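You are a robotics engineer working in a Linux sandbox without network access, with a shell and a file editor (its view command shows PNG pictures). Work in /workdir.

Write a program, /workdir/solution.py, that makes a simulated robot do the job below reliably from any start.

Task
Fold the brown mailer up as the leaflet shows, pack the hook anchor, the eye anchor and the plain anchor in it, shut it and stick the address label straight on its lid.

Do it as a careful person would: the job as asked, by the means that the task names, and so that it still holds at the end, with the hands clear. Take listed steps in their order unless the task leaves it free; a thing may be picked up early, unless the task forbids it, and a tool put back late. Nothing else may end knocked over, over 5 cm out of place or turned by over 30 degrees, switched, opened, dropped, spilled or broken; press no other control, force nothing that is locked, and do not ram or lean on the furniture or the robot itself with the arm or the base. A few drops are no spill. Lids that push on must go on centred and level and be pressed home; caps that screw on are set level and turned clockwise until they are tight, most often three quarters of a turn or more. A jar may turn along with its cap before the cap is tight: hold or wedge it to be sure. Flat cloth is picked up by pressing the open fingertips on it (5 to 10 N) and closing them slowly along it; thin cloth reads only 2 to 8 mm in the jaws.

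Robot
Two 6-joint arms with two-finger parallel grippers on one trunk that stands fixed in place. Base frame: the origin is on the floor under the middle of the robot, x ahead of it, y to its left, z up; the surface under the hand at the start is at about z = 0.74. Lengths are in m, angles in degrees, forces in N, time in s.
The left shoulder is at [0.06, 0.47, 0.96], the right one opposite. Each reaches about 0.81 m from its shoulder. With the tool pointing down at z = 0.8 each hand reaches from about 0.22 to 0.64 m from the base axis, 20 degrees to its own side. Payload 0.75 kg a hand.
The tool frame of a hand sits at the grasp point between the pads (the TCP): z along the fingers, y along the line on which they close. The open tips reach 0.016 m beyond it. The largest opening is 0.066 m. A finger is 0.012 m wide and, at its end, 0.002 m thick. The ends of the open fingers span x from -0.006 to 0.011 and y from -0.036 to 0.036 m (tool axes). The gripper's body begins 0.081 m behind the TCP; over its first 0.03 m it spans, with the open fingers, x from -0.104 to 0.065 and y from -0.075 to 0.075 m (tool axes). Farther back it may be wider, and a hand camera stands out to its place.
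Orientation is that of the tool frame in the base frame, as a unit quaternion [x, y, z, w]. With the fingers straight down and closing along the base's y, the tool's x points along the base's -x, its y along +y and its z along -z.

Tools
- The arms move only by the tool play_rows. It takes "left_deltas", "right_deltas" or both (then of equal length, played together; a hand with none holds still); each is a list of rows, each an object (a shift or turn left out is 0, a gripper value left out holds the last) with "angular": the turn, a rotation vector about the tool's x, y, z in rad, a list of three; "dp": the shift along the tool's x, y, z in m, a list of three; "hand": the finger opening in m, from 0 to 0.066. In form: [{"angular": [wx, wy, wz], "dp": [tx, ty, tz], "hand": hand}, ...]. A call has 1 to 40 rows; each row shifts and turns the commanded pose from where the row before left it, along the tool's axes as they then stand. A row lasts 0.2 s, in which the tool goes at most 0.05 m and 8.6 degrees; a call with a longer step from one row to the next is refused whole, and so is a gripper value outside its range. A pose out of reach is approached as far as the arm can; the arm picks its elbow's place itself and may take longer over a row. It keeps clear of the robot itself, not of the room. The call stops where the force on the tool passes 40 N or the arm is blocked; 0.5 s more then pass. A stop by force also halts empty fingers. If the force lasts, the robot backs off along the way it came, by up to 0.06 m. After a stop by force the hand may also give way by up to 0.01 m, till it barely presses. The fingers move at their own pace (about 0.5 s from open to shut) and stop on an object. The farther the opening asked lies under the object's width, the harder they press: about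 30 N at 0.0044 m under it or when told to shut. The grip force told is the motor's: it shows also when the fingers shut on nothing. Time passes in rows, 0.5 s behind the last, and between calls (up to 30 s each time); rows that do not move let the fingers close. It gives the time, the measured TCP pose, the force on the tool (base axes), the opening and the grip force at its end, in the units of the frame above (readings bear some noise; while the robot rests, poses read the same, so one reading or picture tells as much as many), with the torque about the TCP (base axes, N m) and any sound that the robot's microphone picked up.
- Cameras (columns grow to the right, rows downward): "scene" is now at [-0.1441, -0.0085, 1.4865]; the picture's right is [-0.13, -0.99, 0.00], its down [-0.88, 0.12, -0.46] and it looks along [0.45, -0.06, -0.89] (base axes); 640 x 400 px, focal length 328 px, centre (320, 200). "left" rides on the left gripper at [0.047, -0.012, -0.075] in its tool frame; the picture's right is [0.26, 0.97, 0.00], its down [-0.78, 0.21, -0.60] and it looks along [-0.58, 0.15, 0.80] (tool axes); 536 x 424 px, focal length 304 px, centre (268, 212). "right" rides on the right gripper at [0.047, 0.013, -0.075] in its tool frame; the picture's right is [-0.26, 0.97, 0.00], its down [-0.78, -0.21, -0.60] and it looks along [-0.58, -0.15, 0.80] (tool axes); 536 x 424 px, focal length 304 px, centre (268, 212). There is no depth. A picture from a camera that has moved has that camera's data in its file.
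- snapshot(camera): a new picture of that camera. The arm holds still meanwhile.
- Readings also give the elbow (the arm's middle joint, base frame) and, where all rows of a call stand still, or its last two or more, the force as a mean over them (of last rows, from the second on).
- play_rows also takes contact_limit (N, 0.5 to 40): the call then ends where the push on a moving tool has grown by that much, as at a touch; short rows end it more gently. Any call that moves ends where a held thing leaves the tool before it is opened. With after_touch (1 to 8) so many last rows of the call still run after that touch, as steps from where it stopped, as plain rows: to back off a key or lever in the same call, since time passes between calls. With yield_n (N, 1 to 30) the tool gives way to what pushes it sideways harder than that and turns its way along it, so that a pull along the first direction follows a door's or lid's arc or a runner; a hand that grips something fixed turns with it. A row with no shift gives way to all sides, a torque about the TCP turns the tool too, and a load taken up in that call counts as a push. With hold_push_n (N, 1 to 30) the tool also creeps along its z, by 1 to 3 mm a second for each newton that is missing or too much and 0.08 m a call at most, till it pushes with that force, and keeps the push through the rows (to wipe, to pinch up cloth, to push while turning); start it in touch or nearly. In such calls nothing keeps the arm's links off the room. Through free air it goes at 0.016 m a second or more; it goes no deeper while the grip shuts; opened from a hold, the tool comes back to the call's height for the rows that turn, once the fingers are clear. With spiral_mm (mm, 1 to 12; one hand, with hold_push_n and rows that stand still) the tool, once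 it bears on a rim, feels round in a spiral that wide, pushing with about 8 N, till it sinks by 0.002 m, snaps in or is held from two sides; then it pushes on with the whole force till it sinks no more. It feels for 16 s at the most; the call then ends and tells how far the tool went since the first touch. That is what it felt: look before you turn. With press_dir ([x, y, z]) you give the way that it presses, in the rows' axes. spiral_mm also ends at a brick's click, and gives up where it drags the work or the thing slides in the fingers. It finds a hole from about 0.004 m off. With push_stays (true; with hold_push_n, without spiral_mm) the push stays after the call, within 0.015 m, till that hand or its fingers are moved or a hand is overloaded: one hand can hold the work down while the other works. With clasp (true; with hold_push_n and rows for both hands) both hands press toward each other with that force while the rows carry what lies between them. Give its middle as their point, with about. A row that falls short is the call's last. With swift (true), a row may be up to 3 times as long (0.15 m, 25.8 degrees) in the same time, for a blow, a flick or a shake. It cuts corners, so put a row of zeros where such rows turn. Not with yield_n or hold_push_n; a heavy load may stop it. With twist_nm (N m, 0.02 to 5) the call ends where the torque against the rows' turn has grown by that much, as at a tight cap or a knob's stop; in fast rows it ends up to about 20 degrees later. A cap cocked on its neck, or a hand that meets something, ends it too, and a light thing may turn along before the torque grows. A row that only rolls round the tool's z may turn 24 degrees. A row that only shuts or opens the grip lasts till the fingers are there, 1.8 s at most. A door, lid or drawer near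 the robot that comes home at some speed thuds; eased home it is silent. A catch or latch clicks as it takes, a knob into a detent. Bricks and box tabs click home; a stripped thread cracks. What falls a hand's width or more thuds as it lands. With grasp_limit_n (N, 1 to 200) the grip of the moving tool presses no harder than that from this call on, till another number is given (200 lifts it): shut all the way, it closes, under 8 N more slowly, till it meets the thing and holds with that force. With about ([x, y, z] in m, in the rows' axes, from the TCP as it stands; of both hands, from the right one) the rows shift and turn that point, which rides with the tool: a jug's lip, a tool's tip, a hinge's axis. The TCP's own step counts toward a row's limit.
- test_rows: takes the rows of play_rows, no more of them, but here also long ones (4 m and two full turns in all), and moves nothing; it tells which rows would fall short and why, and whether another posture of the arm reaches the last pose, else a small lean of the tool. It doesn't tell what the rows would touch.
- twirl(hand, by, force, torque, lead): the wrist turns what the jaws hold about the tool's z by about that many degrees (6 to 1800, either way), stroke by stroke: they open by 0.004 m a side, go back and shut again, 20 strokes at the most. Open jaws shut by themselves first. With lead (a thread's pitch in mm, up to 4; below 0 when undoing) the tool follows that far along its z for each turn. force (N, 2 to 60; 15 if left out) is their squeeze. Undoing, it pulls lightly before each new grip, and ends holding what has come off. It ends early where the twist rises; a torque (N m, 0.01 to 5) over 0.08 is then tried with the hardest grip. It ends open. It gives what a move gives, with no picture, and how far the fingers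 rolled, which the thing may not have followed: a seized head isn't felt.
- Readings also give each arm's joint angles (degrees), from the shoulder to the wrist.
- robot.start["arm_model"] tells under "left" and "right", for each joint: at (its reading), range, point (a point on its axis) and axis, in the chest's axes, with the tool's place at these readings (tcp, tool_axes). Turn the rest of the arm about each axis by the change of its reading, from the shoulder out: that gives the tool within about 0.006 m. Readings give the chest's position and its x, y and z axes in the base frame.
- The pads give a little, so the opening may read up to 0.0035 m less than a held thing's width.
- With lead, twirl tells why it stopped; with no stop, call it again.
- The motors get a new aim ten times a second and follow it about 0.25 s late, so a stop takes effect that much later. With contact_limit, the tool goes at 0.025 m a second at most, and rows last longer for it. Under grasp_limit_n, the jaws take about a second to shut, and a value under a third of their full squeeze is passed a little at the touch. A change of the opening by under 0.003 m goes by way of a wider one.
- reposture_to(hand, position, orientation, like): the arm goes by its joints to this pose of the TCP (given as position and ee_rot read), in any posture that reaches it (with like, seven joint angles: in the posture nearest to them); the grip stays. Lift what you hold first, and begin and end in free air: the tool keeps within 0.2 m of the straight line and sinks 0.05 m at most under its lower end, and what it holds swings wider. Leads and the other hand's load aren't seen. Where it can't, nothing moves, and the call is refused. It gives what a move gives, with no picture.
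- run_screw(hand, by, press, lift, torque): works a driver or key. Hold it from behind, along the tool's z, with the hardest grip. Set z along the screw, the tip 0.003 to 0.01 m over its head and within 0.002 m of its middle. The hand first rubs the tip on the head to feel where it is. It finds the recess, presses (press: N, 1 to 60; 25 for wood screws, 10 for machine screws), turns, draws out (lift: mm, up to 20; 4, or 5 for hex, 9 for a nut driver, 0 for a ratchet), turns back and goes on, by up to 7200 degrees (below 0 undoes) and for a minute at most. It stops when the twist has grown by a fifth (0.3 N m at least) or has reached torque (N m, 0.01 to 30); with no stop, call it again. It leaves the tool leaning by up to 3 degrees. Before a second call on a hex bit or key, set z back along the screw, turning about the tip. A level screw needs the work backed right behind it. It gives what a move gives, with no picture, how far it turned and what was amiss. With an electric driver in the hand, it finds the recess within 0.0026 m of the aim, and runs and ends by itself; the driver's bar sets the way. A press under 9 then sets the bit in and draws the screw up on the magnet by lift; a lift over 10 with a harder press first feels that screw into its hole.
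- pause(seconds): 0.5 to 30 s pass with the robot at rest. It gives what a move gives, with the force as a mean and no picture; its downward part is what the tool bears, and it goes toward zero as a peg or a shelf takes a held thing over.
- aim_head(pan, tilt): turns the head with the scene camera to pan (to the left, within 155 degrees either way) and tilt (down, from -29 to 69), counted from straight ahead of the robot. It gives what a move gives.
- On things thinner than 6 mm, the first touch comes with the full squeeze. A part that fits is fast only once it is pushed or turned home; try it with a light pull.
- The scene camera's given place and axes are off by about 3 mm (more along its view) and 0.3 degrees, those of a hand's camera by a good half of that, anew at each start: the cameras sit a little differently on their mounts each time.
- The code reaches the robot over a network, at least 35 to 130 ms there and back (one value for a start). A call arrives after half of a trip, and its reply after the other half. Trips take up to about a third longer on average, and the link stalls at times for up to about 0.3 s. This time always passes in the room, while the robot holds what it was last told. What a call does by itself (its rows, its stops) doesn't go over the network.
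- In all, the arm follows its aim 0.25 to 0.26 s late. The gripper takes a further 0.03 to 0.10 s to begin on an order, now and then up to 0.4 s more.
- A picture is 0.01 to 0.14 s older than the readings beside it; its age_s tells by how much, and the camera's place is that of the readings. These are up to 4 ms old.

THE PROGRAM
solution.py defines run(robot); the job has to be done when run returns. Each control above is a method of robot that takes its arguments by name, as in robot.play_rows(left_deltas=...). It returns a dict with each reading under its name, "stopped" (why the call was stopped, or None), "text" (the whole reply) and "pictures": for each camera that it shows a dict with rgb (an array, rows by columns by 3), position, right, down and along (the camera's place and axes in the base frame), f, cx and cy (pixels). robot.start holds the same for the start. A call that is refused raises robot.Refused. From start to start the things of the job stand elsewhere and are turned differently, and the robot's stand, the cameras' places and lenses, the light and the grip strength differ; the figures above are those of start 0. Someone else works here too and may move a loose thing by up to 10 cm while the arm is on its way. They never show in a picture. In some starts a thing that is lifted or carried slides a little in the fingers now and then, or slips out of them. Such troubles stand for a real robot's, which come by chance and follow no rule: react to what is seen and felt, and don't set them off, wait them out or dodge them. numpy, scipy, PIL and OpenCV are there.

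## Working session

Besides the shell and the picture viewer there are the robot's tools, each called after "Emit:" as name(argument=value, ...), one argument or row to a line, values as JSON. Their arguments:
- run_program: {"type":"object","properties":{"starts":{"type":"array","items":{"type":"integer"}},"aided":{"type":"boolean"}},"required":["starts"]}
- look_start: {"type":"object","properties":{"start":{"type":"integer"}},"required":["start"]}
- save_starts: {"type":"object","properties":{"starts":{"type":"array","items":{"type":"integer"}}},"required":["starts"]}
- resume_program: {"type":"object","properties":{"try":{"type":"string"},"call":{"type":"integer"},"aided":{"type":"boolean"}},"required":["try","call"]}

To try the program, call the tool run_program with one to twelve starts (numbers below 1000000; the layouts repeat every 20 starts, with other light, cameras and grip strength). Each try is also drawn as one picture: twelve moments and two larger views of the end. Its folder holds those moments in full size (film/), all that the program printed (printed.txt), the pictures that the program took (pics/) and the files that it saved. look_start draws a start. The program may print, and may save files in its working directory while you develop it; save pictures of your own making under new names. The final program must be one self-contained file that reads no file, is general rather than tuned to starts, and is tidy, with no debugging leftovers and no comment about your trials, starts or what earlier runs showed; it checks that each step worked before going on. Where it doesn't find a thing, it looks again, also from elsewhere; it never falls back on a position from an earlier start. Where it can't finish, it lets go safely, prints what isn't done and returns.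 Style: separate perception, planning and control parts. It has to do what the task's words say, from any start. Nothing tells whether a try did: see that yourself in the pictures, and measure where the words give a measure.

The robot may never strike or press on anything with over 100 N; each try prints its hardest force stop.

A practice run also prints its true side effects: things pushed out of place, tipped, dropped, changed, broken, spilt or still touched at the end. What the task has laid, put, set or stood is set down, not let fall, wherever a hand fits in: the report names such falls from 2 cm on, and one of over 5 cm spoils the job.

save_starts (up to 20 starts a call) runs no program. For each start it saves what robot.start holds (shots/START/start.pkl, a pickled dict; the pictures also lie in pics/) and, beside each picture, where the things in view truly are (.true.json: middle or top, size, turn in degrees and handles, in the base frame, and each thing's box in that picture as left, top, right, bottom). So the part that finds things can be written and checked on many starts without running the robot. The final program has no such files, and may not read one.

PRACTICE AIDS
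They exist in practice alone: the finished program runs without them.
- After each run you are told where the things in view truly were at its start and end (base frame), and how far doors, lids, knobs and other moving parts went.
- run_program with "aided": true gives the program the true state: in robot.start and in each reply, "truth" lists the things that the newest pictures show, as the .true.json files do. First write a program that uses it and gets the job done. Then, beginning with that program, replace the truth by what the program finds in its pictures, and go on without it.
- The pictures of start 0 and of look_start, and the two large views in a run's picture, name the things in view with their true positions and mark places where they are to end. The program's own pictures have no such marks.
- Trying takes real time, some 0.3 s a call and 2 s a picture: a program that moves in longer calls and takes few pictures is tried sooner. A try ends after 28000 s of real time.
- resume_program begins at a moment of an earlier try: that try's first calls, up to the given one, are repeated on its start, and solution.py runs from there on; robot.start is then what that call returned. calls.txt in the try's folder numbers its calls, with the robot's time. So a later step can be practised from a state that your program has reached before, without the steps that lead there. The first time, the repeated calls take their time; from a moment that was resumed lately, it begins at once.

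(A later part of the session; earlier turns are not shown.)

Emit:
run_program(
  starts=[459,460,461,462,464,466,467,468,470,476,479,485],
  aided=true,
)

```text
start 459: the program ran to its end; ended at 1068 s after 429 calls; force stops 0; side effects: none; picture: runs/072_start459/film.png
truly, at the start (base frame, m): brown mailer middle [0.255, -0.074, 0.741], turned -95.0 degrees; hook anchor middle [0.346, -0.319, 0.755], turned -90.0 degrees; brown mailer inside top [0.259, -0.074, 0.743], turned -95.0 degrees; eye anchor middle [0.411, -0.319, 0.755], turned -90.0 degrees; plain anchor middle [0.477, -0.3, 0.756], turned -90.0 degrees; address label middle [0.43, 0.26, 0.815], turned -91.0 degrees; brown mailer left outer wall middle [0.266, 0.053, 0.741], turned to -0.0 degrees (shut 90.0, open 0.0); brown mailer left back ear middle [0.349, 0.038, 0.741], turned to 0.0 degrees (shut 90.0, open 0.0); brown mailer back wall middle [0.34, -0.081, 0.741], turned to -0.0 degrees (shut 90.0, open 0.0); brown mailer left wall top middle [0.269, 0.086, 0.741], turned to 0.0 degrees (shut 90.0, open 0.0); brown mailer left inner wall middle [0.272, 0.117, 0.741], turned to 0.0 degrees (shut 90.0, open 0.0); brown mailer left lid wing middle [0.434, 0.019, 0.741], turned to 0.0 degrees (shut 90.0, open 0.0); brown mailer lid middle [0.424, -0.089, 0.741], turned to -0.0 degrees (shut 90.0, open 0.0); brown mailer right outer wall middle [0.243, -0.201, 0.741], turned to -0.0 degrees (shut 90.0, open 0.0); brown mailer right back ear middle [0.328, -0.201, 0.741], turned to 0.0 degrees (shut 90.0, open 0.0); orange sample tray middle [0.41, -0.315, 0.748], turned -90.0 degrees
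truly, at the end (base frame, m): address label middle [0.397, -0.038, 0.799], turned -93.0 degrees; orange sample tray middle [0.408, -0.314, 0.748], turned -91.0 degrees; blue shorts middle [0.532, -0.509, 0.772]; teal t-shirt middle [0.527, 0.519, 0.777]; label feeder middle [0.473, 0.26, 0.777], turned -91.0 degrees; brown mailer right wall top middle [0.396, -0.114, 0.8], turned to 89.3 degrees (shut 90.0, open 0.0); brown mailer right inner wall middle [0.396, -0.11, 0.771], turned to 90.0 degrees (shut 90.0, open 0.0); brown mailer left wall top middle [0.403, 0.076, 0.8], turned to 90.1 degrees (shut 90.0, open 0.0); brown mailer left inner wall middle [0.403, 0.072, 0.771], turned to 89.2 degrees (shut 90.0, open 0.0)
truly, parts that move: brown mailer left outer wall turns from 90 (shut) to 0 (open) degrees: -0 at the start, -2 to 90.4 on the way, 89.5 at the end; brown mailer left back ear turns from 90 (shut) to 0 (open) degrees: 0 at the start, -22.5 to 153.1 on the way, 89.5 at the end; brown mailer back wall turns from 90 (shut) to 0 (open) degrees: -0 at the start, -0 to 91.3 on the way, 91.3 at the end; brown mailer left wall top turns from 90 (shut) to 0 (open) degrees: 0 at the start, -0.2 to 90.5 on the way, 90.1 at the end; brown mailer left inner wall turns from 90 (shut) to 0 (open) degrees: 0 at the start, 0 to 109.8 on the way, 89.2 at the end; brown mailer left lid wing turns from 90 (shut) to 0 (open) degrees: 0 at the start, -0.1 to 172 on the way, 98.3 at the end; brown mailer lid turns from 90 (shut) to 0 (open) degrees: -0 at the start, -2.2 to 91.2 on the way, 91.1 at the end; brown mailer right outer wall turns from 90 (shut) to 0 (open) degrees: -0 at the start, -0.3 to 90.4 on the way, 89.5 at the end
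[390. -42. 802.] err(-6.7,-4.7,2.7,-0.7)
   on lid (array([ -1., -20.,   0.]), np.float64(-0.8)) true [ -7. -18.  59.] -2.0 {'name': 'address label', 'centre': [0.397, -0.038, 0.799], 'size': [0.055, 0.08, 0.0], 'yaw': -93.0, 'tilt': 2, 'foot_top_z': [0.797, 0.801]}



                                                                                                                                                                                                                                                                                                                                                                                                                                                                                                                                                                                                                                                                                                                                                                                                                                                                                                                                                                                                                                                                                                                                                                                                                                                                                                                                                                                                                                                                                                                                                                                                                                                                                                                                                                                                                                                                                                                                                                                                                                                                                                                                                                                                                  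                                                                      
END 429 step 19/19 t=1068 []

start 460: the program ran to its end; ended at 988 s after 399 calls; force stops 0; side effects: none; picture: runs/072_start460/film.png
truly, at the start (base frame, m): brown mailer middle [0.329, 0.023, 0.741], turned -116.0 degrees; hook anchor middle [0.398, -0.319, 0.755], turned -89.0 degrees; brown mailer inside top [0.332, 0.021, 0.743], turned -116.0 degrees; eye anchor middle [0.463, -0.319, 0.755], turned -90.0 degrees; plain anchor middle [0.529, -0.3, 0.756], turned -90.0 degrees; address label middle [0.513, 0.257, 0.815], turned -82.0 degrees; brown mailer left outer wall middle [0.385, 0.137, 0.741], turned to -0.0 degrees (shut 90.0, open 0.0); brown mailer front wall middle [0.252, 0.06, 0.741], turned to 0.0 degrees (shut 90.0, open 0.0); brown mailer left front ear middle [0.306, 0.167, 0.741], turned to -0.0 degrees (shut 90.0, open 0.0); brown mailer back wall middle [0.406, -0.015, 0.741], turned to -0.0 degrees (shut 90.0, open 0.0); brown mailer left wall top middle [0.399, 0.166, 0.741], turned to 0.0 degrees (shut 90.0, open 0.0); brown mailer left back ear middle [0.457, 0.093, 0.741], turned to 0.0 degrees (shut 90.0, open 0.0); brown mailer left inner wall middle [0.413, 0.195, 0.741], turned to 0.0 degrees (shut 90.0, open 0.0); orange sample tray middle [0.462, -0.315, 0.748], turned -90.0 degrees; brown mailer right outer wall middle [0.273, -0.092, 0.741], turned to -0.0 degrees (shut 90.0, open 0.0); brown mailer lid middle [0.481, -0.052, 0.741], turned to -0.0 degrees (shut 90.0, open 0.0)
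truly, at the end (base frame, m): address label middle [0.382, -0.046, 0.799], turned -92.0 degrees; orange sample tray middle [0.459, -0.316, 0.748], turned -90.0 degrees; teal t-shirt middle [0.577, 0.519, 0.777]; blue shorts middle [0.582, -0.509, 0.772]; label feeder middle [0.556, 0.263, 0.777], turned -82.0 degrees; brown mailer right wall top middle [0.386, -0.118, 0.8], turned to 89.7 degrees (shut 90.0, open 0.0); brown mailer right inner wall middle [0.386, -0.115, 0.771], turned to 89.6 degrees (shut 90.0, open 0.0); brown mailer left wall top middle [0.391, 0.072, 0.799], turned to 90.5 degrees (shut 90.0, open 0.0); brown mailer left inner wall middle [0.391, 0.068, 0.771], turned to 88.8 degrees (shut 90.0, open 0.0)
truly, parts that move: brown mailer left outer wall turns from 90 (shut) to 0 (open) degrees: -0 at the start, -2 to 90.4 on the way, 89.5 at the end; brown mailer front wall turns from 90 (shut) to 0 (open) degrees: 0 at the start, 0 to 147.2 on the way, 86.2 at the end; brown mailer left front ear turns from 90 (shut) to 0 (open) degrees: -0 at the start, -28.7 to 144.4 on the way, 89.5 at the end; brown mailer back wall turns from 90 (shut) to 0 (open) degrees: -0 at the start, -0 to 91.3 on the way, 91.3 at the end; brown mailer left wall top turns from 90 (shut) to 0 (open) degrees: 0 at the start, -0.2 to 90.6 on the way, 90.5 at the end; brown mailer left back ear turns from 90 (shut) to 0 (open) degrees: 0 at the start, -21.7 to 149.4 on the way, 89.5 at the end; brown mailer left inner wall turns from 90 (shut) to 0 (open) degrees: 0 at the start, -0.1 to 110.4 on the way, 88.8 at the end; brown mailer right outer wall turns from 90 (shut) to 0 (open) degrees: -0 at the start, -0.2 to 90.4 on the way, 89.5 at the end
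.00 [386. -49. 799.] err(4.2,-2.9,0.4,0.8)
   on lid (array([ -2., -24.,   0.]), np.float64(0.8)) true [ -8. -22.  59.] -1.0 {'name': 'address label', 'centre': [0.382, -0.046, 0.799], 'size': [0.055, 0.08, 0.0], 'yaw': -92.0, 'tilt': 2, 'foot_top_z': [0.797, 0.801]}



                                                                                                                                                                                                                                                                                                                                                                                                                                                                                                                                                                                                                                                                                                                                                                                                                                                                                                                                                                                                                                                                                                                                                                                                                                                                                                                                                                                                                                                                                                                                                                                                                                                                                                                                                                                                                                                                                                                                                                                                                                                                                                                                                                                                                 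                                                                       
END 399 step 19/19 t=988 []

start 461: the program ran to its end; ended at 1040 s after 429 calls; force stops 0; side effects: none; picture: runs/072_start461/film.png
truly, at the start (base frame, m): brown mailer middle [0.25, -0.057, 0.741], turned -83.0 degrees; hook anchor middle [0.346, -0.369, 0.755], turned -90.0 degrees; brown mailer inside top [0.254, -0.057, 0.743], turned -83.0 degrees; eye anchor middle [0.411, -0.369, 0.755], turned -90.0 degrees; plain anchor middle [0.477, -0.35, 0.756], turned -90.0 degrees; address label middle [0.419, 0.263, 0.815], turned -95.0 degrees; brown mailer back wall middle [0.335, -0.047, 0.741], turned to -0.0 degrees (shut 90.0, open 0.0); brown mailer left back ear middle [0.319, 0.072, 0.741], turned to 0.0 degrees (shut 90.0, open 0.0); brown mailer left outer wall middle [0.235, 0.069, 0.741], turned to -0.0 degrees (shut 90.0, open 0.0); brown mailer left wall top middle [0.231, 0.101, 0.741], turned to 0.0 degrees (shut 90.0, open 0.0); brown mailer lid middle [0.418, -0.037, 0.741], turned to -0.0 degrees (shut 90.0, open 0.0); brown mailer left lid wing middle [0.406, 0.07, 0.741], turned to 0.0 degrees (shut 90.0, open 0.0); brown mailer left inner wall middle [0.227, 0.133, 0.741], turned to 0.0 degrees (shut 90.0, open 0.0); brown mailer right back ear middle [0.348, -0.166, 0.741], turned to 0.0 degrees (shut 90.0, open 0.0); brown mailer right outer wall middle [0.265, -0.184, 0.741], turned to -0.0 degrees (shut 90.0, open 0.0); brown mailer right lid wing middle [0.432, -0.145, 0.741], turned to 0.0 degrees (shut 90.0, open 0.0)
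truly, at the end (base frame, m): address label middle [0.384, -0.042, 0.799], turned -91.0 degrees; orange sample tray middle [0.408, -0.366, 0.748], turned -90.0 degrees; teal t-shirt middle [0.527, 0.469, 0.777]; label feeder middle [0.462, 0.259, 0.777], turned -95.0 degrees; blue shorts middle [0.532, -0.559, 0.772]; brown mailer right wall top middle [0.387, -0.118, 0.8], turned to 85.4 degrees (shut 90.0, open 0.0); brown mailer right inner wall middle [0.387, -0.114, 0.772], turned to 93.9 degrees (shut 90.0, open 0.0); brown mailer left wall top middle [0.392, 0.073, 0.8], turned to 81.4 degrees (shut 90.0, open 0.0); brown mailer left inner wall middle [0.392, 0.069, 0.772], turned to 97.8 degrees (shut 90.0, open 0.0)
truly, parts that move: brown mailer back wall turns from 90 (shut) to 0 (open) degrees: -0 at the start, -0 to 91.3 on the way, 91.3 at the end; brown mailer left back ear turns from 90 (shut) to 0 (open) degrees: 0 at the start, -23.7 to 154 on the way, 89.5 at the end; brown mailer left outer wall turns from 90 (shut) to 0 (open) degrees: -0 at the start, -2.7 to 90.4 on the way, 89.6 at the end; brown mailer left wall top turns from 90 (shut) to 0 (open) degrees: 0 at the start, -0.4 to 81.4 on the way, 81.4 at the end; brown mailer lid turns from 90 (shut) to 0 (open) degrees: -0 at the start, -0.8 to 91.1 on the way, 91.1 at the end; brown mailer left lid wing turns from 90 (shut) to 0 (open) degrees: 0 at the start, 0 to 172 on the way, 98.3 at the end; brown mailer left inner wall turns from 90 (shut) to 0 (open) degrees: 0 at the start, 0 to 109.8 on the way, 97.8 at the end; brown mailer right back ear turns from 90 (shut) to 0 (open) degrees: 0 at the start, -24.6 to 150.2 on the way, 89.5 at the end
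0 [377. -47. 800.] err(-7.3,-5.3,1.0,0.4)
   on lid (array([ -4., -23.,   0.]), np.float64(0.8)) true [-12. -19.  59.] -1.0 {'name': 'address label', 'centre': [0.384, -0.042, 0.799], 'size': [0.055, 0.08, 0.0], 'yaw': -91.0, 'tilt': 2, 'foot_top_z': [0.797, 0.801]}



                                                                                                                                                                                                                                                                                                                                                                                                                                                                                                                                                                                                                                                                                                                                                                                                                                                                                                                                                                                                                                                                                                                                                                                                                                                                                                                                                                                                                                                                                                                                                                                                                                                                                                                                                                                                                                                                                                                                                                                                                                                                                                                                                                                                                  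                                                                      
END 429 step 19/19 t=1040 []

start 462: the program ran to its end; ended at 1034 s after 412 calls; force stops 0; side effects: none; picture: runs/072_start462/film.png
truly, at the start (base frame, m): brown mailer middle [0.304, -0.033, 0.741], turned -114.0 degrees; hook anchor middle [0.342, -0.365, 0.755], turned -84.0 degrees; brown mailer inside top [0.308, -0.035, 0.743], turned -114.0 degrees; eye anchor middle [0.407, -0.358, 0.755], turned -84.0 degrees; plain anchor middle [0.47, -0.332, 0.756], turned -84.0 degrees; address label middle [0.463, 0.268, 0.815], turned -92.0 degrees; brown mailer left outer wall middle [0.355, 0.084, 0.741], turned to -0.0 degrees (shut 90.0, open 0.0); brown mailer left back ear middle [0.429, 0.043, 0.741], turned to 0.0 degrees (shut 90.0, open 0.0); brown mailer left wall top middle [0.368, 0.113, 0.741], turned to 0.0 degrees (shut 90.0, open 0.0); brown mailer back wall middle [0.383, -0.068, 0.741], turned to -0.0 degrees (shut 90.0, open 0.0); orange sample tray middle [0.406, -0.355, 0.748], turned -84.0 degrees; brown mailer left front ear middle [0.275, 0.11, 0.741], turned to -0.0 degrees (shut 90.0, open 0.0); brown mailer left inner wall middle [0.381, 0.142, 0.741], turned to 0.0 degrees (shut 90.0, open 0.0); brown mailer front wall middle [0.226, 0.001, 0.741], turned to 0.0 degrees (shut 90.0, open 0.0); brown mailer left lid wing middle [0.504, -0.002, 0.741], turned to 0.0 degrees (shut 90.0, open 0.0); brown mailer lid middle [0.459, -0.101, 0.741], turned to -0.0 degrees (shut 90.0, open 0.0)
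truly, at the end (base frame, m): address label middle [0.385, -0.045, 0.799], turned -93.0 degrees; orange sample tray middle [0.403, -0.355, 0.748], turned -84.0 degrees; teal t-shirt middle [0.527, 0.469, 0.777]; label feeder middle [0.506, 0.267, 0.777], turned -92.0 degrees; blue shorts middle [0.532, -0.559, 0.772]; brown mailer right wall top middle [0.384, -0.12, 0.8], turned to 86.0 degrees (shut 90.0, open 0.0); brown mailer right inner wall middle [0.384, -0.116, 0.771], turned to 93.3 degrees (shut 90.0, open 0.0); brown mailer left wall top middle [0.393, 0.07, 0.8], turned to 84.1 degrees (shut 90.0, open 0.0); brown mailer left inner wall middle [0.393, 0.067, 0.772], turned to 95.2 degrees (shut 90.0, open 0.0)
truly, parts that move: brown mailer left outer wall turns from 90 (shut) to 0 (open) degrees: -0 at the start, -1.5 to 90.4 on the way, 89.5 at the end; brown mailer left back ear turns from 90 (shut) to 0 (open) degrees: 0 at the start, -21.1 to 152.6 on the way, 89.5 at the end; brown mailer left wall top turns from 90 (shut) to 0 (open) degrees: 0 at the start, -0.2 to 84.1 on the way, 84.1 at the end; brown mailer back wall turns from 90 (shut) to 0 (open) degrees: -0 at the start, -0.1 to 91.3 on the way, 91.3 at the end; brown mailer left front ear turns from 90 (shut) to 0 (open) degrees: -0 at the start, -27.9 to 148.9 on the way, 89.5 at the end; brown mailer left inner wall turns from 90 (shut) to 0 (open) degrees: 0 at the start, 0 to 109.5 on the way, 95.2 at the end; brown mailer front wall turns from 90 (shut) to 0 (open) degrees: 0 at the start, 0 to 146.3 on the way, 85.7 at the end; brown mailer left lid wing turns from 90 (shut) to 0 (open) degrees: 0 at the start, 0 to 172 on the way, 98.3 at the end
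0 [382. -47. 800.] err(-3.3,-1.8,0.6,0.6)
   on lid (array([ -1., -22.,   0.]), np.float64(0.8)) true [ -8. -20.  59.] -1.0 {'name': 'address label', 'centre': [0.385, -0.045, 0.799], 'size': [0.055, 0.08, 0.0], 'yaw': -93.0, 'tilt': 2, 'foot_top_z': [0.797, 0.801]}



                                                                                                                                                                                                                                                                                                                                                                                                                                                                                                                                                                                                                                                                                                                                                                                                                                                                                                                                                                                                                                                                                                                                                                                                                                                                                                                                                                                                                                                                                                                                                                                                                                                                                                                                                                                                                                                                                                                                                                                                                                                                                                                                                                                                                  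                                                                      
END 412 step 19/19 t=1034 []

start 464: the program ran to its end; ended at 1035 s after 423 calls; force stops 0; side effects: none; picture: runs/072_start464/film.png
truly, at the start (base frame, m): brown mailer middle [0.264, -0.036, 0.741], turned -83.0 degrees; hook anchor middle [0.346, -0.369, 0.755], turned -90.0 degrees; brown mailer inside top [0.268, -0.036, 0.743], turned -83.0 degrees; eye anchor middle [0.411, -0.369, 0.755], turned -90.0 degrees; plain anchor middle [0.477, -0.35, 0.756], turned -90.0 degrees; address label middle [0.406, 0.279, 0.815], turned -88.0 degrees; orange sample tray middle [0.41, -0.365, 0.748], turned -90.0 degrees; brown mailer back wall middle [0.349, -0.025, 0.741], turned to -0.0 degrees (shut 90.0, open 0.0); brown mailer left back ear middle [0.332, 0.093, 0.741], turned to 0.0 degrees (shut 90.0, open 0.0); brown mailer lid middle [0.432, -0.015, 0.741], turned to -0.0 degrees (shut 90.0, open 0.0); brown mailer left lid wing middle [0.419, 0.093, 0.741], turned to 0.0 degrees (shut 90.0, open 0.0); brown mailer right inner wall middle [0.289, -0.226, 0.741], turned to 0.0 degrees (shut 90.0, open 0.0); brown mailer left outer wall middle [0.248, 0.09, 0.741], turned to -0.0 degrees (shut 90.0, open 0.0); brown mailer right wall top middle [0.284, -0.195, 0.741], turned to 0.0 degrees (shut 90.0, open 0.0); brown mailer left wall top middle [0.244, 0.122, 0.741], turned to 0.0 degrees (shut 90.0, open 0.0); brown mailer tuck flap middle [0.512, -0.004, 0.741], turned to -0.0 degrees (shut 90.0, open 0.0)
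truly, at the end (base frame, m): address label middle [0.39, -0.041, 0.799], turned -92.0 degrees; orange sample tray middle [0.407, -0.365, 0.748], turned -90.0 degrees; label feeder middle [0.449, 0.28, 0.777], turned -88.0 degrees; teal t-shirt middle [0.527, 0.469, 0.777]; blue shorts middle [0.532, -0.559, 0.772]; brown mailer right wall top middle [0.388, -0.119, 0.799], turned to 92.5 degrees (shut 90.0, open 0.0); brown mailer left wall top middle [0.394, 0.071, 0.8], turned to 85.1 degrees (shut 90.0, open 0.0); brown mailer left inner wall middle [0.394, 0.067, 0.772], turned to 94.2 degrees (shut 90.0, open 0.0)
truly, parts that move: brown mailer back wall turns from 90 (shut) to 0 (open) degrees: -0 at the start, -0.1 to 91.3 on the way, 91.3 at the end; brown mailer left back ear turns from 90 (shut) to 0 (open) degrees: 0 at the start, -18.6 to 153.9 on the way, 89.5 at the end; brown mailer lid turns from 90 (shut) to 0 (open) degrees: -0 at the start, -1.1 to 91.1 on the way, 91.1 at the end; brown mailer left lid wing turns from 90 (shut) to 0 (open) degrees: 0 at the start, 0 to 172 on the way, 98.3 at the end; brown mailer right inner wall turns from 90 (shut) to 0 (open) degrees: 0 at the start, 0 to 109.9 on the way, 86.7 at the end; brown mailer left outer wall turns from 90 (shut) to 0 (open) degrees: -0 at the start, -0.3 to 90.4 on the way, 89.5 at the end; brown mailer right wall top turns from 90 (shut) to 0 (open) degrees: 0 at the start, -0.1 to 94.9 on the way, 92.5 at the end; brown mailer left wall top turns from 90 (shut) to 0 (open) degrees: 0 at the start, -0.2 to 85.2 on the way, 85.1 at the end
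0 [387. -43. 799.] err(-3.4,-2.3,0.1,0.2)
   on lid (array([  0., -20.,   0.]), np.float64(-0.0)) true [ -7. -17.  59.] -2.0 {'name': 'address label', 'centre': [0.39, -0.041, 0.799], 'size': [0.055, 0.08, 0.0], 'yaw': -92.0, 'tilt': 2, 'foot_top_z': [0.797, 0.801]}



                                                                                                                                                                                                                                                                                                                                                                                                                                                                                                                                                                                                                                                                                                                                                                                                                                                                                                                                                                                                                                                                                                                                                                                                                                                                                                                                                                                                                                                                                                                                                                                                                                                                                                                                                                                                                                                                                                                                                                                                                                                                                                                                                                                                                  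                                                                      
END 423 step 19/19 t=1035 []

start 466: the program ran to its end; ended at 1048 s after 431 calls; force stops 0; side effects: none; picture: runs/072_start466/film.png
truly, at the start (base frame, m): brown mailer middle [0.348, 0.049, 0.741], turned -81.0 degrees; hook anchor middle [0.396, -0.319, 0.755], turned -90.0 degrees; brown mailer inside top [0.352, 0.05, 0.743], turned -81.0 degrees; eye anchor middle [0.461, -0.319, 0.755], turned -90.0 degrees; plain anchor middle [0.527, -0.3, 0.756], turned -90.0 degrees; address label middle [0.434, 0.255, 0.815], turned -65.0 degrees; orange sample tray middle [0.46, -0.315, 0.748], turned -90.0 degrees; brown mailer left outer wall middle [0.329, 0.175, 0.741], turned to -0.0 degrees (shut 90.0, open 0.0); brown mailer back wall middle [0.433, 0.062, 0.741], turned to -0.0 degrees (shut 90.0, open 0.0); brown mailer front wall middle [0.264, 0.036, 0.741], turned to 0.0 degrees (shut 90.0, open 0.0); brown mailer left back ear middle [0.413, 0.18, 0.741], turned to 0.0 degrees (shut 90.0, open 0.0); brown mailer left front ear middle [0.247, 0.155, 0.741], turned to -0.0 degrees (shut 90.0, open 0.0); brown mailer left wall top middle [0.324, 0.207, 0.741], turned to 0.0 degrees (shut 90.0, open 0.0); brown mailer left inner wall middle [0.319, 0.239, 0.741], turned to 0.0 degrees (shut 90.0, open 0.0); brown mailer right outer wall middle [0.368, -0.077, 0.741], turned to -0.0 degrees (shut 90.0, open 0.0); brown mailer lid middle [0.516, 0.075, 0.741], turned to -0.0 degrees (shut 90.0, open 0.0)
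truly, at the end (base frame, m): address label middle [0.405, -0.058, 0.799], turned -94.0 degrees; label feeder middle [0.473, 0.273, 0.777], turned -65.0 degrees; orange sample tray middle [0.459, -0.316, 0.748], turned -90.0 degrees; teal t-shirt middle [0.577, 0.519, 0.777]; blue shorts middle [0.582, -0.509, 0.772]; brown mailer right wall top middle [0.405, -0.131, 0.8], turned to 84.2 degrees (shut 90.0, open 0.0); brown mailer left wall top middle [0.418, 0.059, 0.799], turned to 93.5 degrees (shut 90.0, open 0.0)
truly, parts that move: brown mailer left outer wall turns from 90 (shut) to 0 (open) degrees: -0 at the start, -3.3 to 90.4 on the way, 89.5 at the end; brown mailer back wall turns from 90 (shut) to 0 (open) degrees: -0 at the start, -0.1 to 91.3 on the way, 91.3 at the end; brown mailer front wall turns from 90 (shut) to 0 (open) degrees: 0 at the start, 0 to 148 on the way, 86.7 at the end; brown mailer left back ear turns from 90 (shut) to 0 (open) degrees: 0 at the start, -24.5 to 151.2 on the way, 89.5 at the end; brown mailer left front ear turns from 90 (shut) to 0 (open) degrees: -0 at the start, -32.7 to 153.1 on the way, 89.5 at the end; brown mailer left wall top turns from 90 (shut) to 0 (open) degrees: 0 at the start, -0.2 to 94.2 on the way, 93.5 at the end; brown mailer left inner wall turns from 90 (shut) to 0 (open) degrees: 0 at the start, 0 to 109.8 on the way, 85.8 at the end; brown mailer right outer wall turns from 90 (shut) to 0 (open) degrees: -0 at the start, -0.2 to 90.4 on the way, 89.5 at the end
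0 [399. -59. 799.] err(-5.9,-1.6,0.2,1.0)
   on lid (array([ -2., -22.,   0.]), np.float64(0.7)) true [ -7. -22.  59.] -0.0 {'name': 'address label', 'centre': [0.405, -0.058, 0.799], 'size': [0.055, 0.08, 0.0], 'yaw': -94.0, 'tilt': 2, 'foot_top_z': [0.797, 0.801]}



                                                                                                                                                                                                                                                                                                                                                                                                                                                                                                                                                                                                                                                                                                                                                                                                                                                                                                                                                                                                                                                                                                                                                                                                                                                                                                                                                                                                                                                                                                                                                                                                                                                                                                                                                                                                                                                                                                                                                                                                                                                                                                                                                                                                                  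                                                                      
END 430 step 19/19 t=1048 []

start 467: the program ran to its end; ended at 968 s after 393 calls; force stops 0; side effects: none; picture: runs/072_start467/film.png
truly, at the start (base frame, m): brown mailer middle [0.323, -0.001, 0.741], turned -104.0 degrees; hook anchor middle [0.396, -0.319, 0.755], turned -90.0 degrees; brown mailer inside top [0.327, -0.002, 0.743], turned -104.0 degrees; eye anchor middle [0.461, -0.319, 0.755], turned -90.0 degrees; plain anchor middle [0.527, -0.3, 0.756], turned -90.0 degrees; address label middle [0.49, 0.299, 0.815], turned -118.0 degrees; brown mailer left outer wall middle [0.353, 0.123, 0.741], turned to -0.0 degrees (shut 90.0, open 0.0); brown mailer left wall top middle [0.361, 0.155, 0.741], turned to 0.0 degrees (shut 90.0, open 0.0); brown mailer left back ear middle [0.433, 0.096, 0.741], turned to 0.0 degrees (shut 90.0, open 0.0); brown mailer left front ear middle [0.269, 0.136, 0.741], turned to -0.0 degrees (shut 90.0, open 0.0); brown mailer back wall middle [0.406, -0.021, 0.741], turned to -0.0 degrees (shut 90.0, open 0.0); brown mailer left inner wall middle [0.368, 0.185, 0.741], turned to 0.0 degrees (shut 90.0, open 0.0); brown mailer front wall middle [0.24, 0.019, 0.741], turned to 0.0 degrees (shut 90.0, open 0.0); brown mailer right inner wall middle [0.277, -0.187, 0.741], turned to 0.0 degrees (shut 90.0, open 0.0); brown mailer right back ear middle [0.376, -0.137, 0.741], turned to 0.0 degrees (shut 90.0, open 0.0); brown mailer right wall top middle [0.285, -0.156, 0.741], turned to 0.0 degrees (shut 90.0, open 0.0)
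truly, at the end (base frame, m): address label middle [0.398, -0.048, 0.799], turned -94.0 degrees; orange sample tray middle [0.456, -0.316, 0.748], turned -90.0 degrees; label feeder middle [0.528, 0.279, 0.777], turned -118.0 degrees; teal t-shirt middle [0.577, 0.519, 0.777]; blue shorts middle [0.582, -0.509, 0.772]; brown mailer right wall top middle [0.395, -0.124, 0.8], turned to 85.2 degrees (shut 90.0, open 0.0); brown mailer left wall top middle [0.408, 0.066, 0.8], turned to 83.0 degrees (shut 90.0, open 0.0); brown mailer left inner wall middle [0.408, 0.063, 0.772], turned to 96.3 degrees (shut 90.0, open 0.0)
truly, parts that move: brown mailer left outer wall turns from 90 (shut) to 0 (open) degrees: -0 at the start, -3.3 to 90.4 on the way, 89.6 at the end; brown mailer left wall top turns from 90 (shut) to 0 (open) degrees: 0 at the start, -0.2 to 83 on the way, 83 at the end; brown mailer left back ear turns from 90 (shut) to 0 (open) degrees: 0 at the start, -24.6 to 151.3 on the way, 89.5 at the end; brown mailer left front ear turns from 90 (shut) to 0 (open) degrees: -0 at the start, -31.8 to 148 on the way, 89.5 at the end; brown mailer back wall turns from 90 (shut) to 0 (open) degrees: -0 at the start, -0.1 to 91.3 on the way, 91.3 at the end; brown mailer left inner wall turns from 90 (shut) to 0 (open) degrees: 0 at the start, 0 to 109.9 on the way, 96.3 at the end; brown mailer front wall turns from 90 (shut) to 0 (open) degrees: 0 at the start, 0 to 147.8 on the way, 86.6 at the end; brown mailer right inner wall turns from 90 (shut) to 0 (open) degrees: 0 at the start, 0 to 110 on the way, 94 at the end
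.00 [390. -46. 801.] err(-8.4,1.9,1.9,1.7)
   on lid (array([  0., -19.,   0.]), np.float64(0.8)) true [ -4. -19.  59.] -0.0 {'name': 'address label', 'centre': [0.398, -0.048, 0.799], 'size': [0.055, 0.08, 0.0], 'yaw': -94.0, 'tilt': 2, 'foot_top_z': [0.797, 0.801]}



                                                                                                                                                                                                                                                                                                                                                                                                                                                                                                                                                                                                                                                                                                                                                                                                                                                                                                                                                                                                                                                                                                                                                                                                                                                                                                                                                                                                                                                                                                                                                                                                                                                                                                                                                                                                                                                                                                                                                                                                                                                                                                                                                                                                                 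                                                                       
END 393 step 19/19 t=968 []

start 468: the program ran to its end; ended at 1079 s after 421 calls; force stops 0; side effects: none; picture: runs/072_start468/film.png
truly, at the start (base frame, m): brown mailer middle [0.357, 0.003, 0.741], turned -96.0 degrees; hook anchor middle [0.396, -0.369, 0.755], turned -90.0 degrees; brown mailer inside top [0.361, 0.002, 0.743], turned -96.0 degrees; eye anchor middle [0.461, -0.369, 0.755], turned -90.0 degrees; plain anchor middle [0.527, -0.35, 0.756], turned -90.0 degrees; address label middle [0.437, 0.296, 0.815], turned -114.0 degrees; orange sample tray middle [0.46, -0.365, 0.748], turned -90.0 degrees; brown mailer front wall middle [0.272, 0.012, 0.741], turned to 0.0 degrees (shut 90.0, open 0.0); brown mailer left outer wall middle [0.371, 0.13, 0.741], turned to -0.0 degrees (shut 90.0, open 0.0); brown mailer left front ear middle [0.286, 0.131, 0.741], turned to -0.0 degrees (shut 90.0, open 0.0); brown mailer back wall middle [0.442, -0.006, 0.741], turned to -0.0 degrees (shut 90.0, open 0.0); brown mailer left wall top middle [0.374, 0.162, 0.741], turned to 0.0 degrees (shut 90.0, open 0.0); brown mailer right inner wall middle [0.337, -0.188, 0.741], turned to 0.0 degrees (shut 90.0, open 0.0); brown mailer left back ear middle [0.453, 0.113, 0.741], turned to 0.0 degrees (shut 90.0, open 0.0); brown mailer left inner wall middle [0.377, 0.193, 0.741], turned to 0.0 degrees (shut 90.0, open 0.0); brown mailer right wall top middle [0.34, -0.156, 0.741], turned to 0.0 degrees (shut 90.0, open 0.0)
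truly, at the end (base frame, m): address label middle [0.379, -0.044, 0.799], turned -90.0 degrees; orange sample tray middle [0.458, -0.365, 0.748], turned -90.0 degrees; label feeder middle [0.476, 0.278, 0.777], turned -114.0 degrees; teal t-shirt middle [0.577, 0.469, 0.777]; brown mailer right wall top middle [0.383, -0.117, 0.8], turned to 82.0 degrees (shut 90.0, open 0.0); blue shorts middle [0.582, -0.559, 0.772]; brown mailer right inner wall middle [0.383, -0.114, 0.772], turned to 97.2 degrees (shut 90.0, open 0.0); brown mailer left wall top middle [0.381, 0.073, 0.8], turned to 88.9 degrees (shut 90.0, open 0.0); brown mailer left inner wall middle [0.381, 0.069, 0.771], turned to 90.4 degrees (shut 90.0, open 0.0)
truly, parts that move: brown mailer front wall turns from 90 (shut) to 0 (open) degrees: 0 at the start, 0 to 145.3 on the way, 84.7 at the end; brown mailer left outer wall turns from 90 (shut) to 0 (open) degrees: -0 at the start, -1.3 to 90.4 on the way, 89.5 at the end; brown mailer left front ear turns from 90 (shut) to 0 (open) degrees: -0 at the start, -24.8 to 141.9 on the way, 89.4 at the end; brown mailer back wall turns from 90 (shut) to 0 (open) degrees: -0 at the start, -0.1 to 91.3 on the way, 91.3 at the end; brown mailer left wall top turns from 90 (shut) to 0 (open) degrees: 0 at the start, -0.2 to 89.3 on the way, 88.9 at the end; brown mailer right inner wall turns from 90 (shut) to 0 (open) degrees: 0 at the start, 0 to 110 on the way, 97.2 at the end; brown mailer left back ear turns from 90 (shut) to 0 (open) degrees: 0 at the start, -9.8 to 151.7 on the way, 89.5 at the end; brown mailer left inner wall turns from 90 (shut) to 0 (open) degrees: 0 at the start, 0 to 109.8 on the way, 90.4 at the end
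 [379. -49. 801.] err(-0.4,-4.8,1.7,0.1)
   on lid (array([ -2., -23.,   0.]), np.float64(-0.8)) true [ -8. -22.  59.] -1.0 {'name': 'address label', 'centre': [0.379, -0.044, 0.799], 'size': [0.055, 0.08, 0.0], 'yaw': -90.0, 'tilt': 2, 'foot_top_z': [0.797, 0.801]}



                                                                                                                                                                                                                                                                                                                                                                                                                                                                                                                                                                                                                                                                                                                                                                                                                                                                                                                                                                                                                                                                                                                                                                                                                                                                                                                                                                                                                                                                                                                                                                                                                                                                                                                                                                                                                                                                                                                                                                                                                                                                                                                                                                                                                  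                                                                      
END 421 step 19/19 t=1079 []

start 470: the program ran to its end; ended at 1138 s after 466 calls; force stops 0; side effects: none; picture: runs/072_start470/film.png
truly, at the start (base frame, m): brown mailer middle [0.461, -0.001, 0.741], turned 125.0 degrees; hook anchor middle [0.344, -0.371, 0.755], turned -88.0 degrees; brown mailer inside top [0.458, -0.004, 0.743], turned 125.0 degrees; eye anchor middle [0.409, -0.369, 0.755], turned -88.0 degrees; plain anchor middle [0.475, -0.348, 0.756], turned -88.0 degrees; address label middle [0.428, 0.286, 0.815], turned -109.0 degrees; brown mailer left lid wing middle [0.383, -0.187, 0.741], turned to 0.0 degrees (shut 90.0, open 0.0); orange sample tray middle [0.409, -0.365, 0.748], turned -88.0 degrees; brown mailer right back ear middle [0.323, 0.049, 0.741], turned to 0.0 degrees (shut 90.0, open 0.0); brown mailer right lid wing middle [0.259, -0.01, 0.741], turned to 0.0 degrees (shut 90.0, open 0.0); brown mailer left back ear middle [0.46, -0.148, 0.741], turned to 0.0 degrees (shut 90.0, open 0.0); brown mailer tuck flap middle [0.256, -0.144, 0.741], turned to -0.0 degrees (shut 90.0, open 0.0); brown mailer lid middle [0.322, -0.098, 0.741], turned to -0.0 degrees (shut 90.0, open 0.0); brown mailer right outer wall middle [0.388, 0.103, 0.741], turned to -0.0 degrees (shut 90.0, open 0.0); brown mailer right wall top middle [0.37, 0.13, 0.741], turned to 0.0 degrees (shut 90.0, open 0.0); brown mailer back wall middle [0.391, -0.05, 0.741], turned to -0.0 degrees (shut 90.0, open 0.0)
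truly, at the end (base frame, m): address label middle [0.389, -0.042, 0.799], turned -91.0 degrees; orange sample tray middle [0.405, -0.365, 0.748], turned -88.0 degrees; teal t-shirt middle [0.527, 0.469, 0.777]; label feeder middle [0.468, 0.272, 0.777], turned -109.0 degrees; blue shorts middle [0.532, -0.559, 0.772]; brown mailer right wall top middle [0.393, -0.116, 0.8], turned to 88.2 degrees (shut 90.0, open 0.0); brown mailer right inner wall middle [0.393, -0.112, 0.771], turned to 91.1 degrees (shut 90.0, open 0.0); brown mailer left wall top middle [0.39, 0.074, 0.8], turned to 82.3 degrees (shut 90.0, open 0.0); brown mailer left inner wall middle [0.39, 0.07, 0.772], turned to 97.0 degrees (shut 90.0, open 0.0)
truly, parts that move: brown mailer left lid wing turns from 90 (shut) to 0 (open) degrees: 0 at the start, 0 to 172 on the way, 98.4 at the end; brown mailer right back ear turns from 90 (shut) to 0 (open) degrees: 0 at the start, -20.7 to 149.5 on the way, 89.5 at the end; brown mailer right lid wing turns from 90 (shut) to 0 (open) degrees: 0 at the start, 0 to 172 on the way, 98.4 at the end; brown mailer left back ear turns from 90 (shut) to 0 (open) degrees: 0 at the start, -19.9 to 148.4 on the way, 89.5 at the end; brown mailer tuck flap turns from 90 (shut) to 0 (open) degrees: -0 at the start, -0.8 to 116.5 on the way, 88.4 at the end; brown mailer lid turns from 90 (shut) to 0 (open) degrees: -0 at the start, -5.3 to 91.1 on the way, 91.1 at the end; brown mailer right outer wall turns from 90 (shut) to 0 (open) degrees: -0 at the start, -0.2 to 90.4 on the way, 89.5 at the end; brown mailer right wall top turns from 90 (shut) to 0 (open) degrees: 0 at the start, 0 to 89.6 on the way, 88.2 at the end
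00 [391. -46. 800.] err(2.3,-4.3,0.5,2.2)
   on lid (array([  0., -22.,   0.]), np.float64(0.8)) true [ -3. -21.  59.] -2.0 {'name': 'address label', 'centre': [0.389, -0.042, 0.799], 'size': [0.055, 0.08, 0.0], 'yaw': -91.0, 'tilt': 2, 'foot_top_z': [0.797, 0.801]}



                                                                                                                                                                                                                                                                                                                                                                                                                                                                                                                                                                                                                                                                                                                                                                                                                                                                                                                                                                                                                                                                                                                                                                                                                                                                                                                                                                                                                                                                                                                                                                                                                                                                                                                                                                                                                                                                                                                                                                                                                                                                                                                                                                                                                  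                                                                      
END 466 step 19/19 t=1138 []

start 476: the program ran to its end; ended at 1013 s after 389 calls; force stops 0; side effects: none; picture: runs/072_start476/film.png
truly, at the start (base frame, m): brown mailer middle [0.335, 0.02, 0.741], turned -83.0 degrees; hook anchor middle [0.628, -0.264, 0.755], turned 100.0 degrees; brown mailer inside top [0.339, 0.021, 0.743], turned -83.0 degrees; eye anchor middle [0.564, -0.275, 0.755], turned 100.0 degrees; plain anchor middle [0.502, -0.305, 0.756], turned 100.0 degrees; address label middle [0.395, 0.322, 0.815], turned -98.0 degrees; brown mailer left outer wall middle [0.319, 0.147, 0.741], turned to -0.0 degrees (shut 90.0, open 0.0); brown mailer back wall middle [0.42, 0.031, 0.741], turned to -0.0 degrees (shut 90.0, open 0.0); brown mailer left back ear middle [0.403, 0.15, 0.741], turned to 0.0 degrees (shut 90.0, open 0.0); brown mailer left wall top middle [0.315, 0.179, 0.741], turned to 0.0 degrees (shut 90.0, open 0.0); brown mailer front wall middle [0.251, 0.009, 0.741], turned to 0.0 degrees (shut 90.0, open 0.0); brown mailer left front ear middle [0.236, 0.128, 0.741], turned to -0.0 degrees (shut 90.0, open 0.0); brown mailer left inner wall middle [0.311, 0.21, 0.741], turned to 0.0 degrees (shut 90.0, open 0.0); brown mailer left lid wing middle [0.49, 0.149, 0.741], turned to 0.0 degrees (shut 90.0, open 0.0); brown mailer lid middle [0.503, 0.042, 0.741], turned to -0.0 degrees (shut 90.0, open 0.0); brown mailer right outer wall middle [0.352, -0.106, 0.741], turned to -0.0 degrees (shut 90.0, open 0.0)
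truly, at the end (base frame, m): address label middle [0.393, -0.043, 0.799], turned -92.0 degrees; label feeder middle [0.438, 0.316, 0.777], turned -98.0 degrees; teal t-shirt middle [0.577, 0.519, 0.777]; blue shorts middle [0.582, -0.509, 0.772]; orange sample tray middle [0.554, -0.281, 0.748], turned 100.0 degrees; brown mailer right wall top middle [0.396, -0.121, 0.8], turned to 89.0 degrees (shut 90.0, open 0.0); brown mailer left wall top middle [0.394, 0.07, 0.8], turned to 83.1 degrees (shut 90.0, open 0.0)
truly, parts that move: brown mailer left outer wall turns from 90 (shut) to 0 (open) degrees: -0 at the start, -3.4 to 90.4 on the way, 89.6 at the end; brown mailer back wall turns from 90 (shut) to 0 (open) degrees: -0 at the start, -0.1 to 91.3 on the way, 91.3 at the end; brown mailer left back ear turns from 90 (shut) to 0 (open) degrees: 0 at the start, -25.1 to 152.3 on the way, 89.5 at the end; brown mailer left wall top turns from 90 (shut) to 0 (open) degrees: 0 at the start, -0.1 to 83.1 on the way, 83.1 at the end; brown mailer front wall turns from 90 (shut) to 0 (open) degrees: 0 at the start, 0 to 147.1 on the way, 86 at the end; brown mailer left front ear turns from 90 (shut) to 0 (open) degrees: -0 at the start, -28.5 to 151.5 on the way, 89.5 at the end; brown mailer left inner wall turns from 90 (shut) to 0 (open) degrees: 0 at the start, 0 to 110.1 on the way, 96.2 at the end; brown mailer left lid wing turns from 90 (shut) to 0 (open) degrees: 0 at the start, 0 to 172 on the way, 98.3 at the end
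0 [386. -40. 802.] err(-7.4,2.5,3.4,1.5)
   on lid (array([ -1., -19.,   0.]), np.float64(-1.5)) true [ -2. -17.  59.] -3.0 {'name': 'address label', 'centre': [0.393, -0.043, 0.799], 'size': [0.055, 0.08, 0.0], 'yaw': -92.0, 'tilt': 2, 'foot_top_z': [0.797, 0.801]}



                                                                                                                                                                                                                                                                                                                                                                                                                                                                                                                                                                                                                                                                                                                                                                                                                                                                                                                                                                                                                                                                                                                                                                                                                                                                                                                                                                                                                                                                                                                                                                                                                                                                                                                                                                                                                                                                                                                                                                                                                                                                                                                                                                                                                  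                                                                      
END 389 step 19/19 t=1012 []

start 479: the program ran to its end; ended at 1107 s after 453 calls; force stops 0; side effects: none; picture: runs/072_start479/film.png
truly, at the start (base frame, m): brown mailer middle [0.255, -0.074, 0.741], turned -95.0 degrees; hook anchor middle [0.346, -0.319, 0.755], turned -90.0 degrees; brown mailer inside top [0.259, -0.074, 0.743], turned -95.0 degrees; eye anchor middle [0.411, -0.319, 0.755], turned -90.0 degrees; plain anchor middle [0.477, -0.3, 0.756], turned -90.0 degrees; address label middle [0.43, 0.26, 0.815], turned -91.0 degrees; brown mailer left outer wall middle [0.266, 0.053, 0.741], turned to -0.0 degrees (shut 90.0, open 0.0); brown mailer left wall top middle [0.269, 0.086, 0.741], turned to 0.0 degrees (shut 90.0, open 0.0); orange sample tray middle [0.41, -0.315, 0.748], turned -90.0 degrees; brown mailer left back ear middle [0.349, 0.038, 0.741], turned to 0.0 degrees (shut 90.0, open 0.0); brown mailer left inner wall middle [0.272, 0.117, 0.741], turned to 0.0 degrees (shut 90.0, open 0.0); brown mailer right back ear middle [0.328, -0.201, 0.741], turned to 0.0 degrees (shut 90.0, open 0.0); brown mailer right inner wall middle [0.237, -0.264, 0.741], turned to 0.0 degrees (shut 90.0, open 0.0); brown mailer right lid wing middle [0.415, -0.197, 0.741], turned to 0.0 degrees (shut 90.0, open 0.0); brown mailer right wall top middle [0.24, -0.233, 0.741], turned to 0.0 degrees (shut 90.0, open 0.0); brown mailer right outer wall middle [0.243, -0.201, 0.741], turned to -0.0 degrees (shut 90.0, open 0.0)
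truly, at the end (base frame, m): address label middle [0.38, -0.042, 0.799], turned -92.0 degrees; orange sample tray middle [0.415, -0.313, 0.748], turned -93.0 degrees; blue shorts middle [0.532, -0.509, 0.772]; teal t-shirt middle [0.527, 0.519, 0.777]; label feeder middle [0.473, 0.26, 0.777], turned -91.0 degrees; brown mailer right wall top middle [0.38, -0.118, 0.8], turned to 88.2 degrees (shut 90.0, open 0.0); brown mailer right inner wall middle [0.38, -0.114, 0.771], turned to 91.1 degrees (shut 90.0, open 0.0); brown mailer left wall top middle [0.388, 0.073, 0.8], turned to 88.9 degrees (shut 90.0, open 0.0)
truly, parts that move: brown mailer left outer wall turns from 90 (shut) to 0 (open) degrees: -0 at the start, -0.2 to 90.4 on the way, 89.5 at the end; brown mailer left wall top turns from 90 (shut) to 0 (open) degrees: 0 at the start, -0.4 to 90.2 on the way, 88.9 at the end; brown mailer left back ear turns from 90 (shut) to 0 (open) degrees: 0 at the start, -12.6 to 153.2 on the way, 89.5 at the end; brown mailer left inner wall turns from 90 (shut) to 0 (open) degrees: 0 at the start, 0 to 110.2 on the way, 90.4 at the end; brown mailer right back ear turns from 90 (shut) to 0 (open) degrees: 0 at the start, -18.1 to 151.3 on the way, 89.5 at the end; brown mailer right inner wall turns from 90 (shut) to 0 (open) degrees: 0 at the start, 0 to 109.9 on the way, 91.1 at the end; brown mailer right lid wing turns from 90 (shut) to 0 (open) degrees: 0 at the start, 0 to 172 on the way, 98.1 at the end; brown mailer right wall top turns from 90 (shut) to 0 (open) degrees: 0 at the start, 0 to 88.5 on the way, 88.2 at the end
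0 [374. -47. 800.] err(-5.4,-5.3,1.3,-0.3)
   on lid (array([ -2., -22.,   0.]), np.float64(0.8)) true [-10. -19.  59.] -1.0 {'name': 'address label', 'centre': [0.38, -0.042, 0.799], 'size': [0.055, 0.08, 0.0], 'yaw': -92.0, 'tilt': 2, 'foot_top_z': [0.797, 0.801]}



                                                                                                                                                                                                                                                                                                                                                                                                                                                                                                                                                                                                                                                                                                                                                                                                                                                                                                                                                                                                                                                                                                                                                                                                                                                                                                                                                                                                                                                                                                                                                                                                                                                                                                                                                                                                                                                                                                                                                                                                                                                                                                                                                                                                                  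                                                                      
END 453 step 19/19 t=1107 []

start 485: the program ran to its end; ended at 1059 s after 418 calls; force stops 0; side effects: none; picture: runs/072_start485/film.png
truly, at the start (base frame, m): brown mailer middle [0.3, -0.077, 0.741], turned -81.0 degrees; hook anchor middle [0.305, -0.387, 0.755], turned -176.0 degrees; brown mailer inside top [0.304, -0.076, 0.743], turned -81.0 degrees; eye anchor middle [0.309, -0.452, 0.755], turned -176.0 degrees; plain anchor middle [0.333, -0.517, 0.756], turned -176.0 degrees; address label middle [0.382, 0.304, 0.815], turned -102.0 degrees; brown mailer left outer wall middle [0.279, 0.049, 0.741], turned to -0.0 degrees (shut 90.0, open 0.0); brown mailer front wall middle [0.216, -0.09, 0.741], turned to 0.0 degrees (shut 90.0, open 0.0); brown mailer left front ear middle [0.198, 0.028, 0.741], turned to -0.0 degrees (shut 90.0, open 0.0); brown mailer left wall top middle [0.274, 0.081, 0.741], turned to 0.0 degrees (shut 90.0, open 0.0); brown mailer back wall middle [0.384, -0.063, 0.741], turned to -0.0 degrees (shut 90.0, open 0.0); brown mailer left back ear middle [0.364, 0.055, 0.741], turned to 0.0 degrees (shut 90.0, open 0.0); brown mailer left inner wall middle [0.269, 0.113, 0.741], turned to 0.0 degrees (shut 90.0, open 0.0); orange sample tray middle [0.313, -0.451, 0.748], turned -176.0 degrees; brown mailer right outer wall middle [0.32, -0.203, 0.741], turned to -0.0 degrees (shut 90.0, open 0.0); brown mailer lid middle [0.467, -0.05, 0.741], turned to -0.0 degrees (shut 90.0, open 0.0)
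truly, at the end (base frame, m): address label middle [0.387, -0.045, 0.799], turned -92.0 degrees; orange sample tray middle [0.313, -0.451, 0.748], turned -176.0 degrees; label feeder middle [0.424, 0.295, 0.777], turned -102.0 degrees; teal t-shirt middle [0.527, 0.469, 0.777]; blue shorts middle [0.532, -0.559, 0.772]; brown mailer right wall top middle [0.389, -0.115, 0.799], turned to 92.7 degrees (shut 90.0, open 0.0); brown mailer left wall top middle [0.394, 0.075, 0.8], turned to 90.2 degrees (shut 90.0, open 0.0)
truly, parts that move: brown mailer left outer wall turns from 90 (shut) to 0 (open) degrees: -0 at the start, -3.7 to 90.4 on the way, 89.5 at the end; brown mailer front wall turns from 90 (shut) to 0 (open) degrees: 0 at the start, 0 to 146.8 on the way, 86 at the end; brown mailer left front ear turns from 90 (shut) to 0 (open) degrees: -0 at the start, -27.9 to 150.4 on the way, 89.5 at the end; brown mailer left wall top turns from 90 (shut) to 0 (open) degrees: 0 at the start, -0.2 to 91.1 on the way, 90.2 at the end; brown mailer back wall turns from 90 (shut) to 0 (open) degrees: -0 at the start, -0 to 91.3 on the way, 91.3 at the end; brown mailer left back ear turns from 90 (shut) to 0 (open) degrees: 0 at the start, -25.5 to 150 on the way, 89.5 at the end; brown mailer left inner wall turns from 90 (shut) to 0 (open) degrees: 0 at the start, 0 to 110 on the way, 89 at the end; brown mailer right outer wall turns from 90 (shut) to 0 (open) degrees: -0 at the start, -0.2 to 90.4 on the way, 89.5 at the end
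.00 [388. -46. 801.] err(1.2,-0.8,1.9,1.4)
   on lid (array([ -0., -23.,   0.]), np.float64(0.8)) true [ -4. -24.  59.] 0.0 {'name': 'address label', 'centre': [0.387, -0.045, 0.799], 'size': [0.055, 0.08, 0.0], 'yaw': -92.0, 'tilt': 2, 'foot_top_z': [0.797, 0.801]}



                                                                                                                                                                                                                                                                                                                                                                                                                                                                                                                                                                                                                                                                                                                                                                                                                                                                                                                                                                                                                                                                                                                                                                                                                                                                                                                                                                                                                                                                                                                                                                                                                                                                                                                                                                                                                                                                                                                                                                                                                                                                                                                                                                                                                  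                                                                      
END 418 step 19/19 t=1059 []
```

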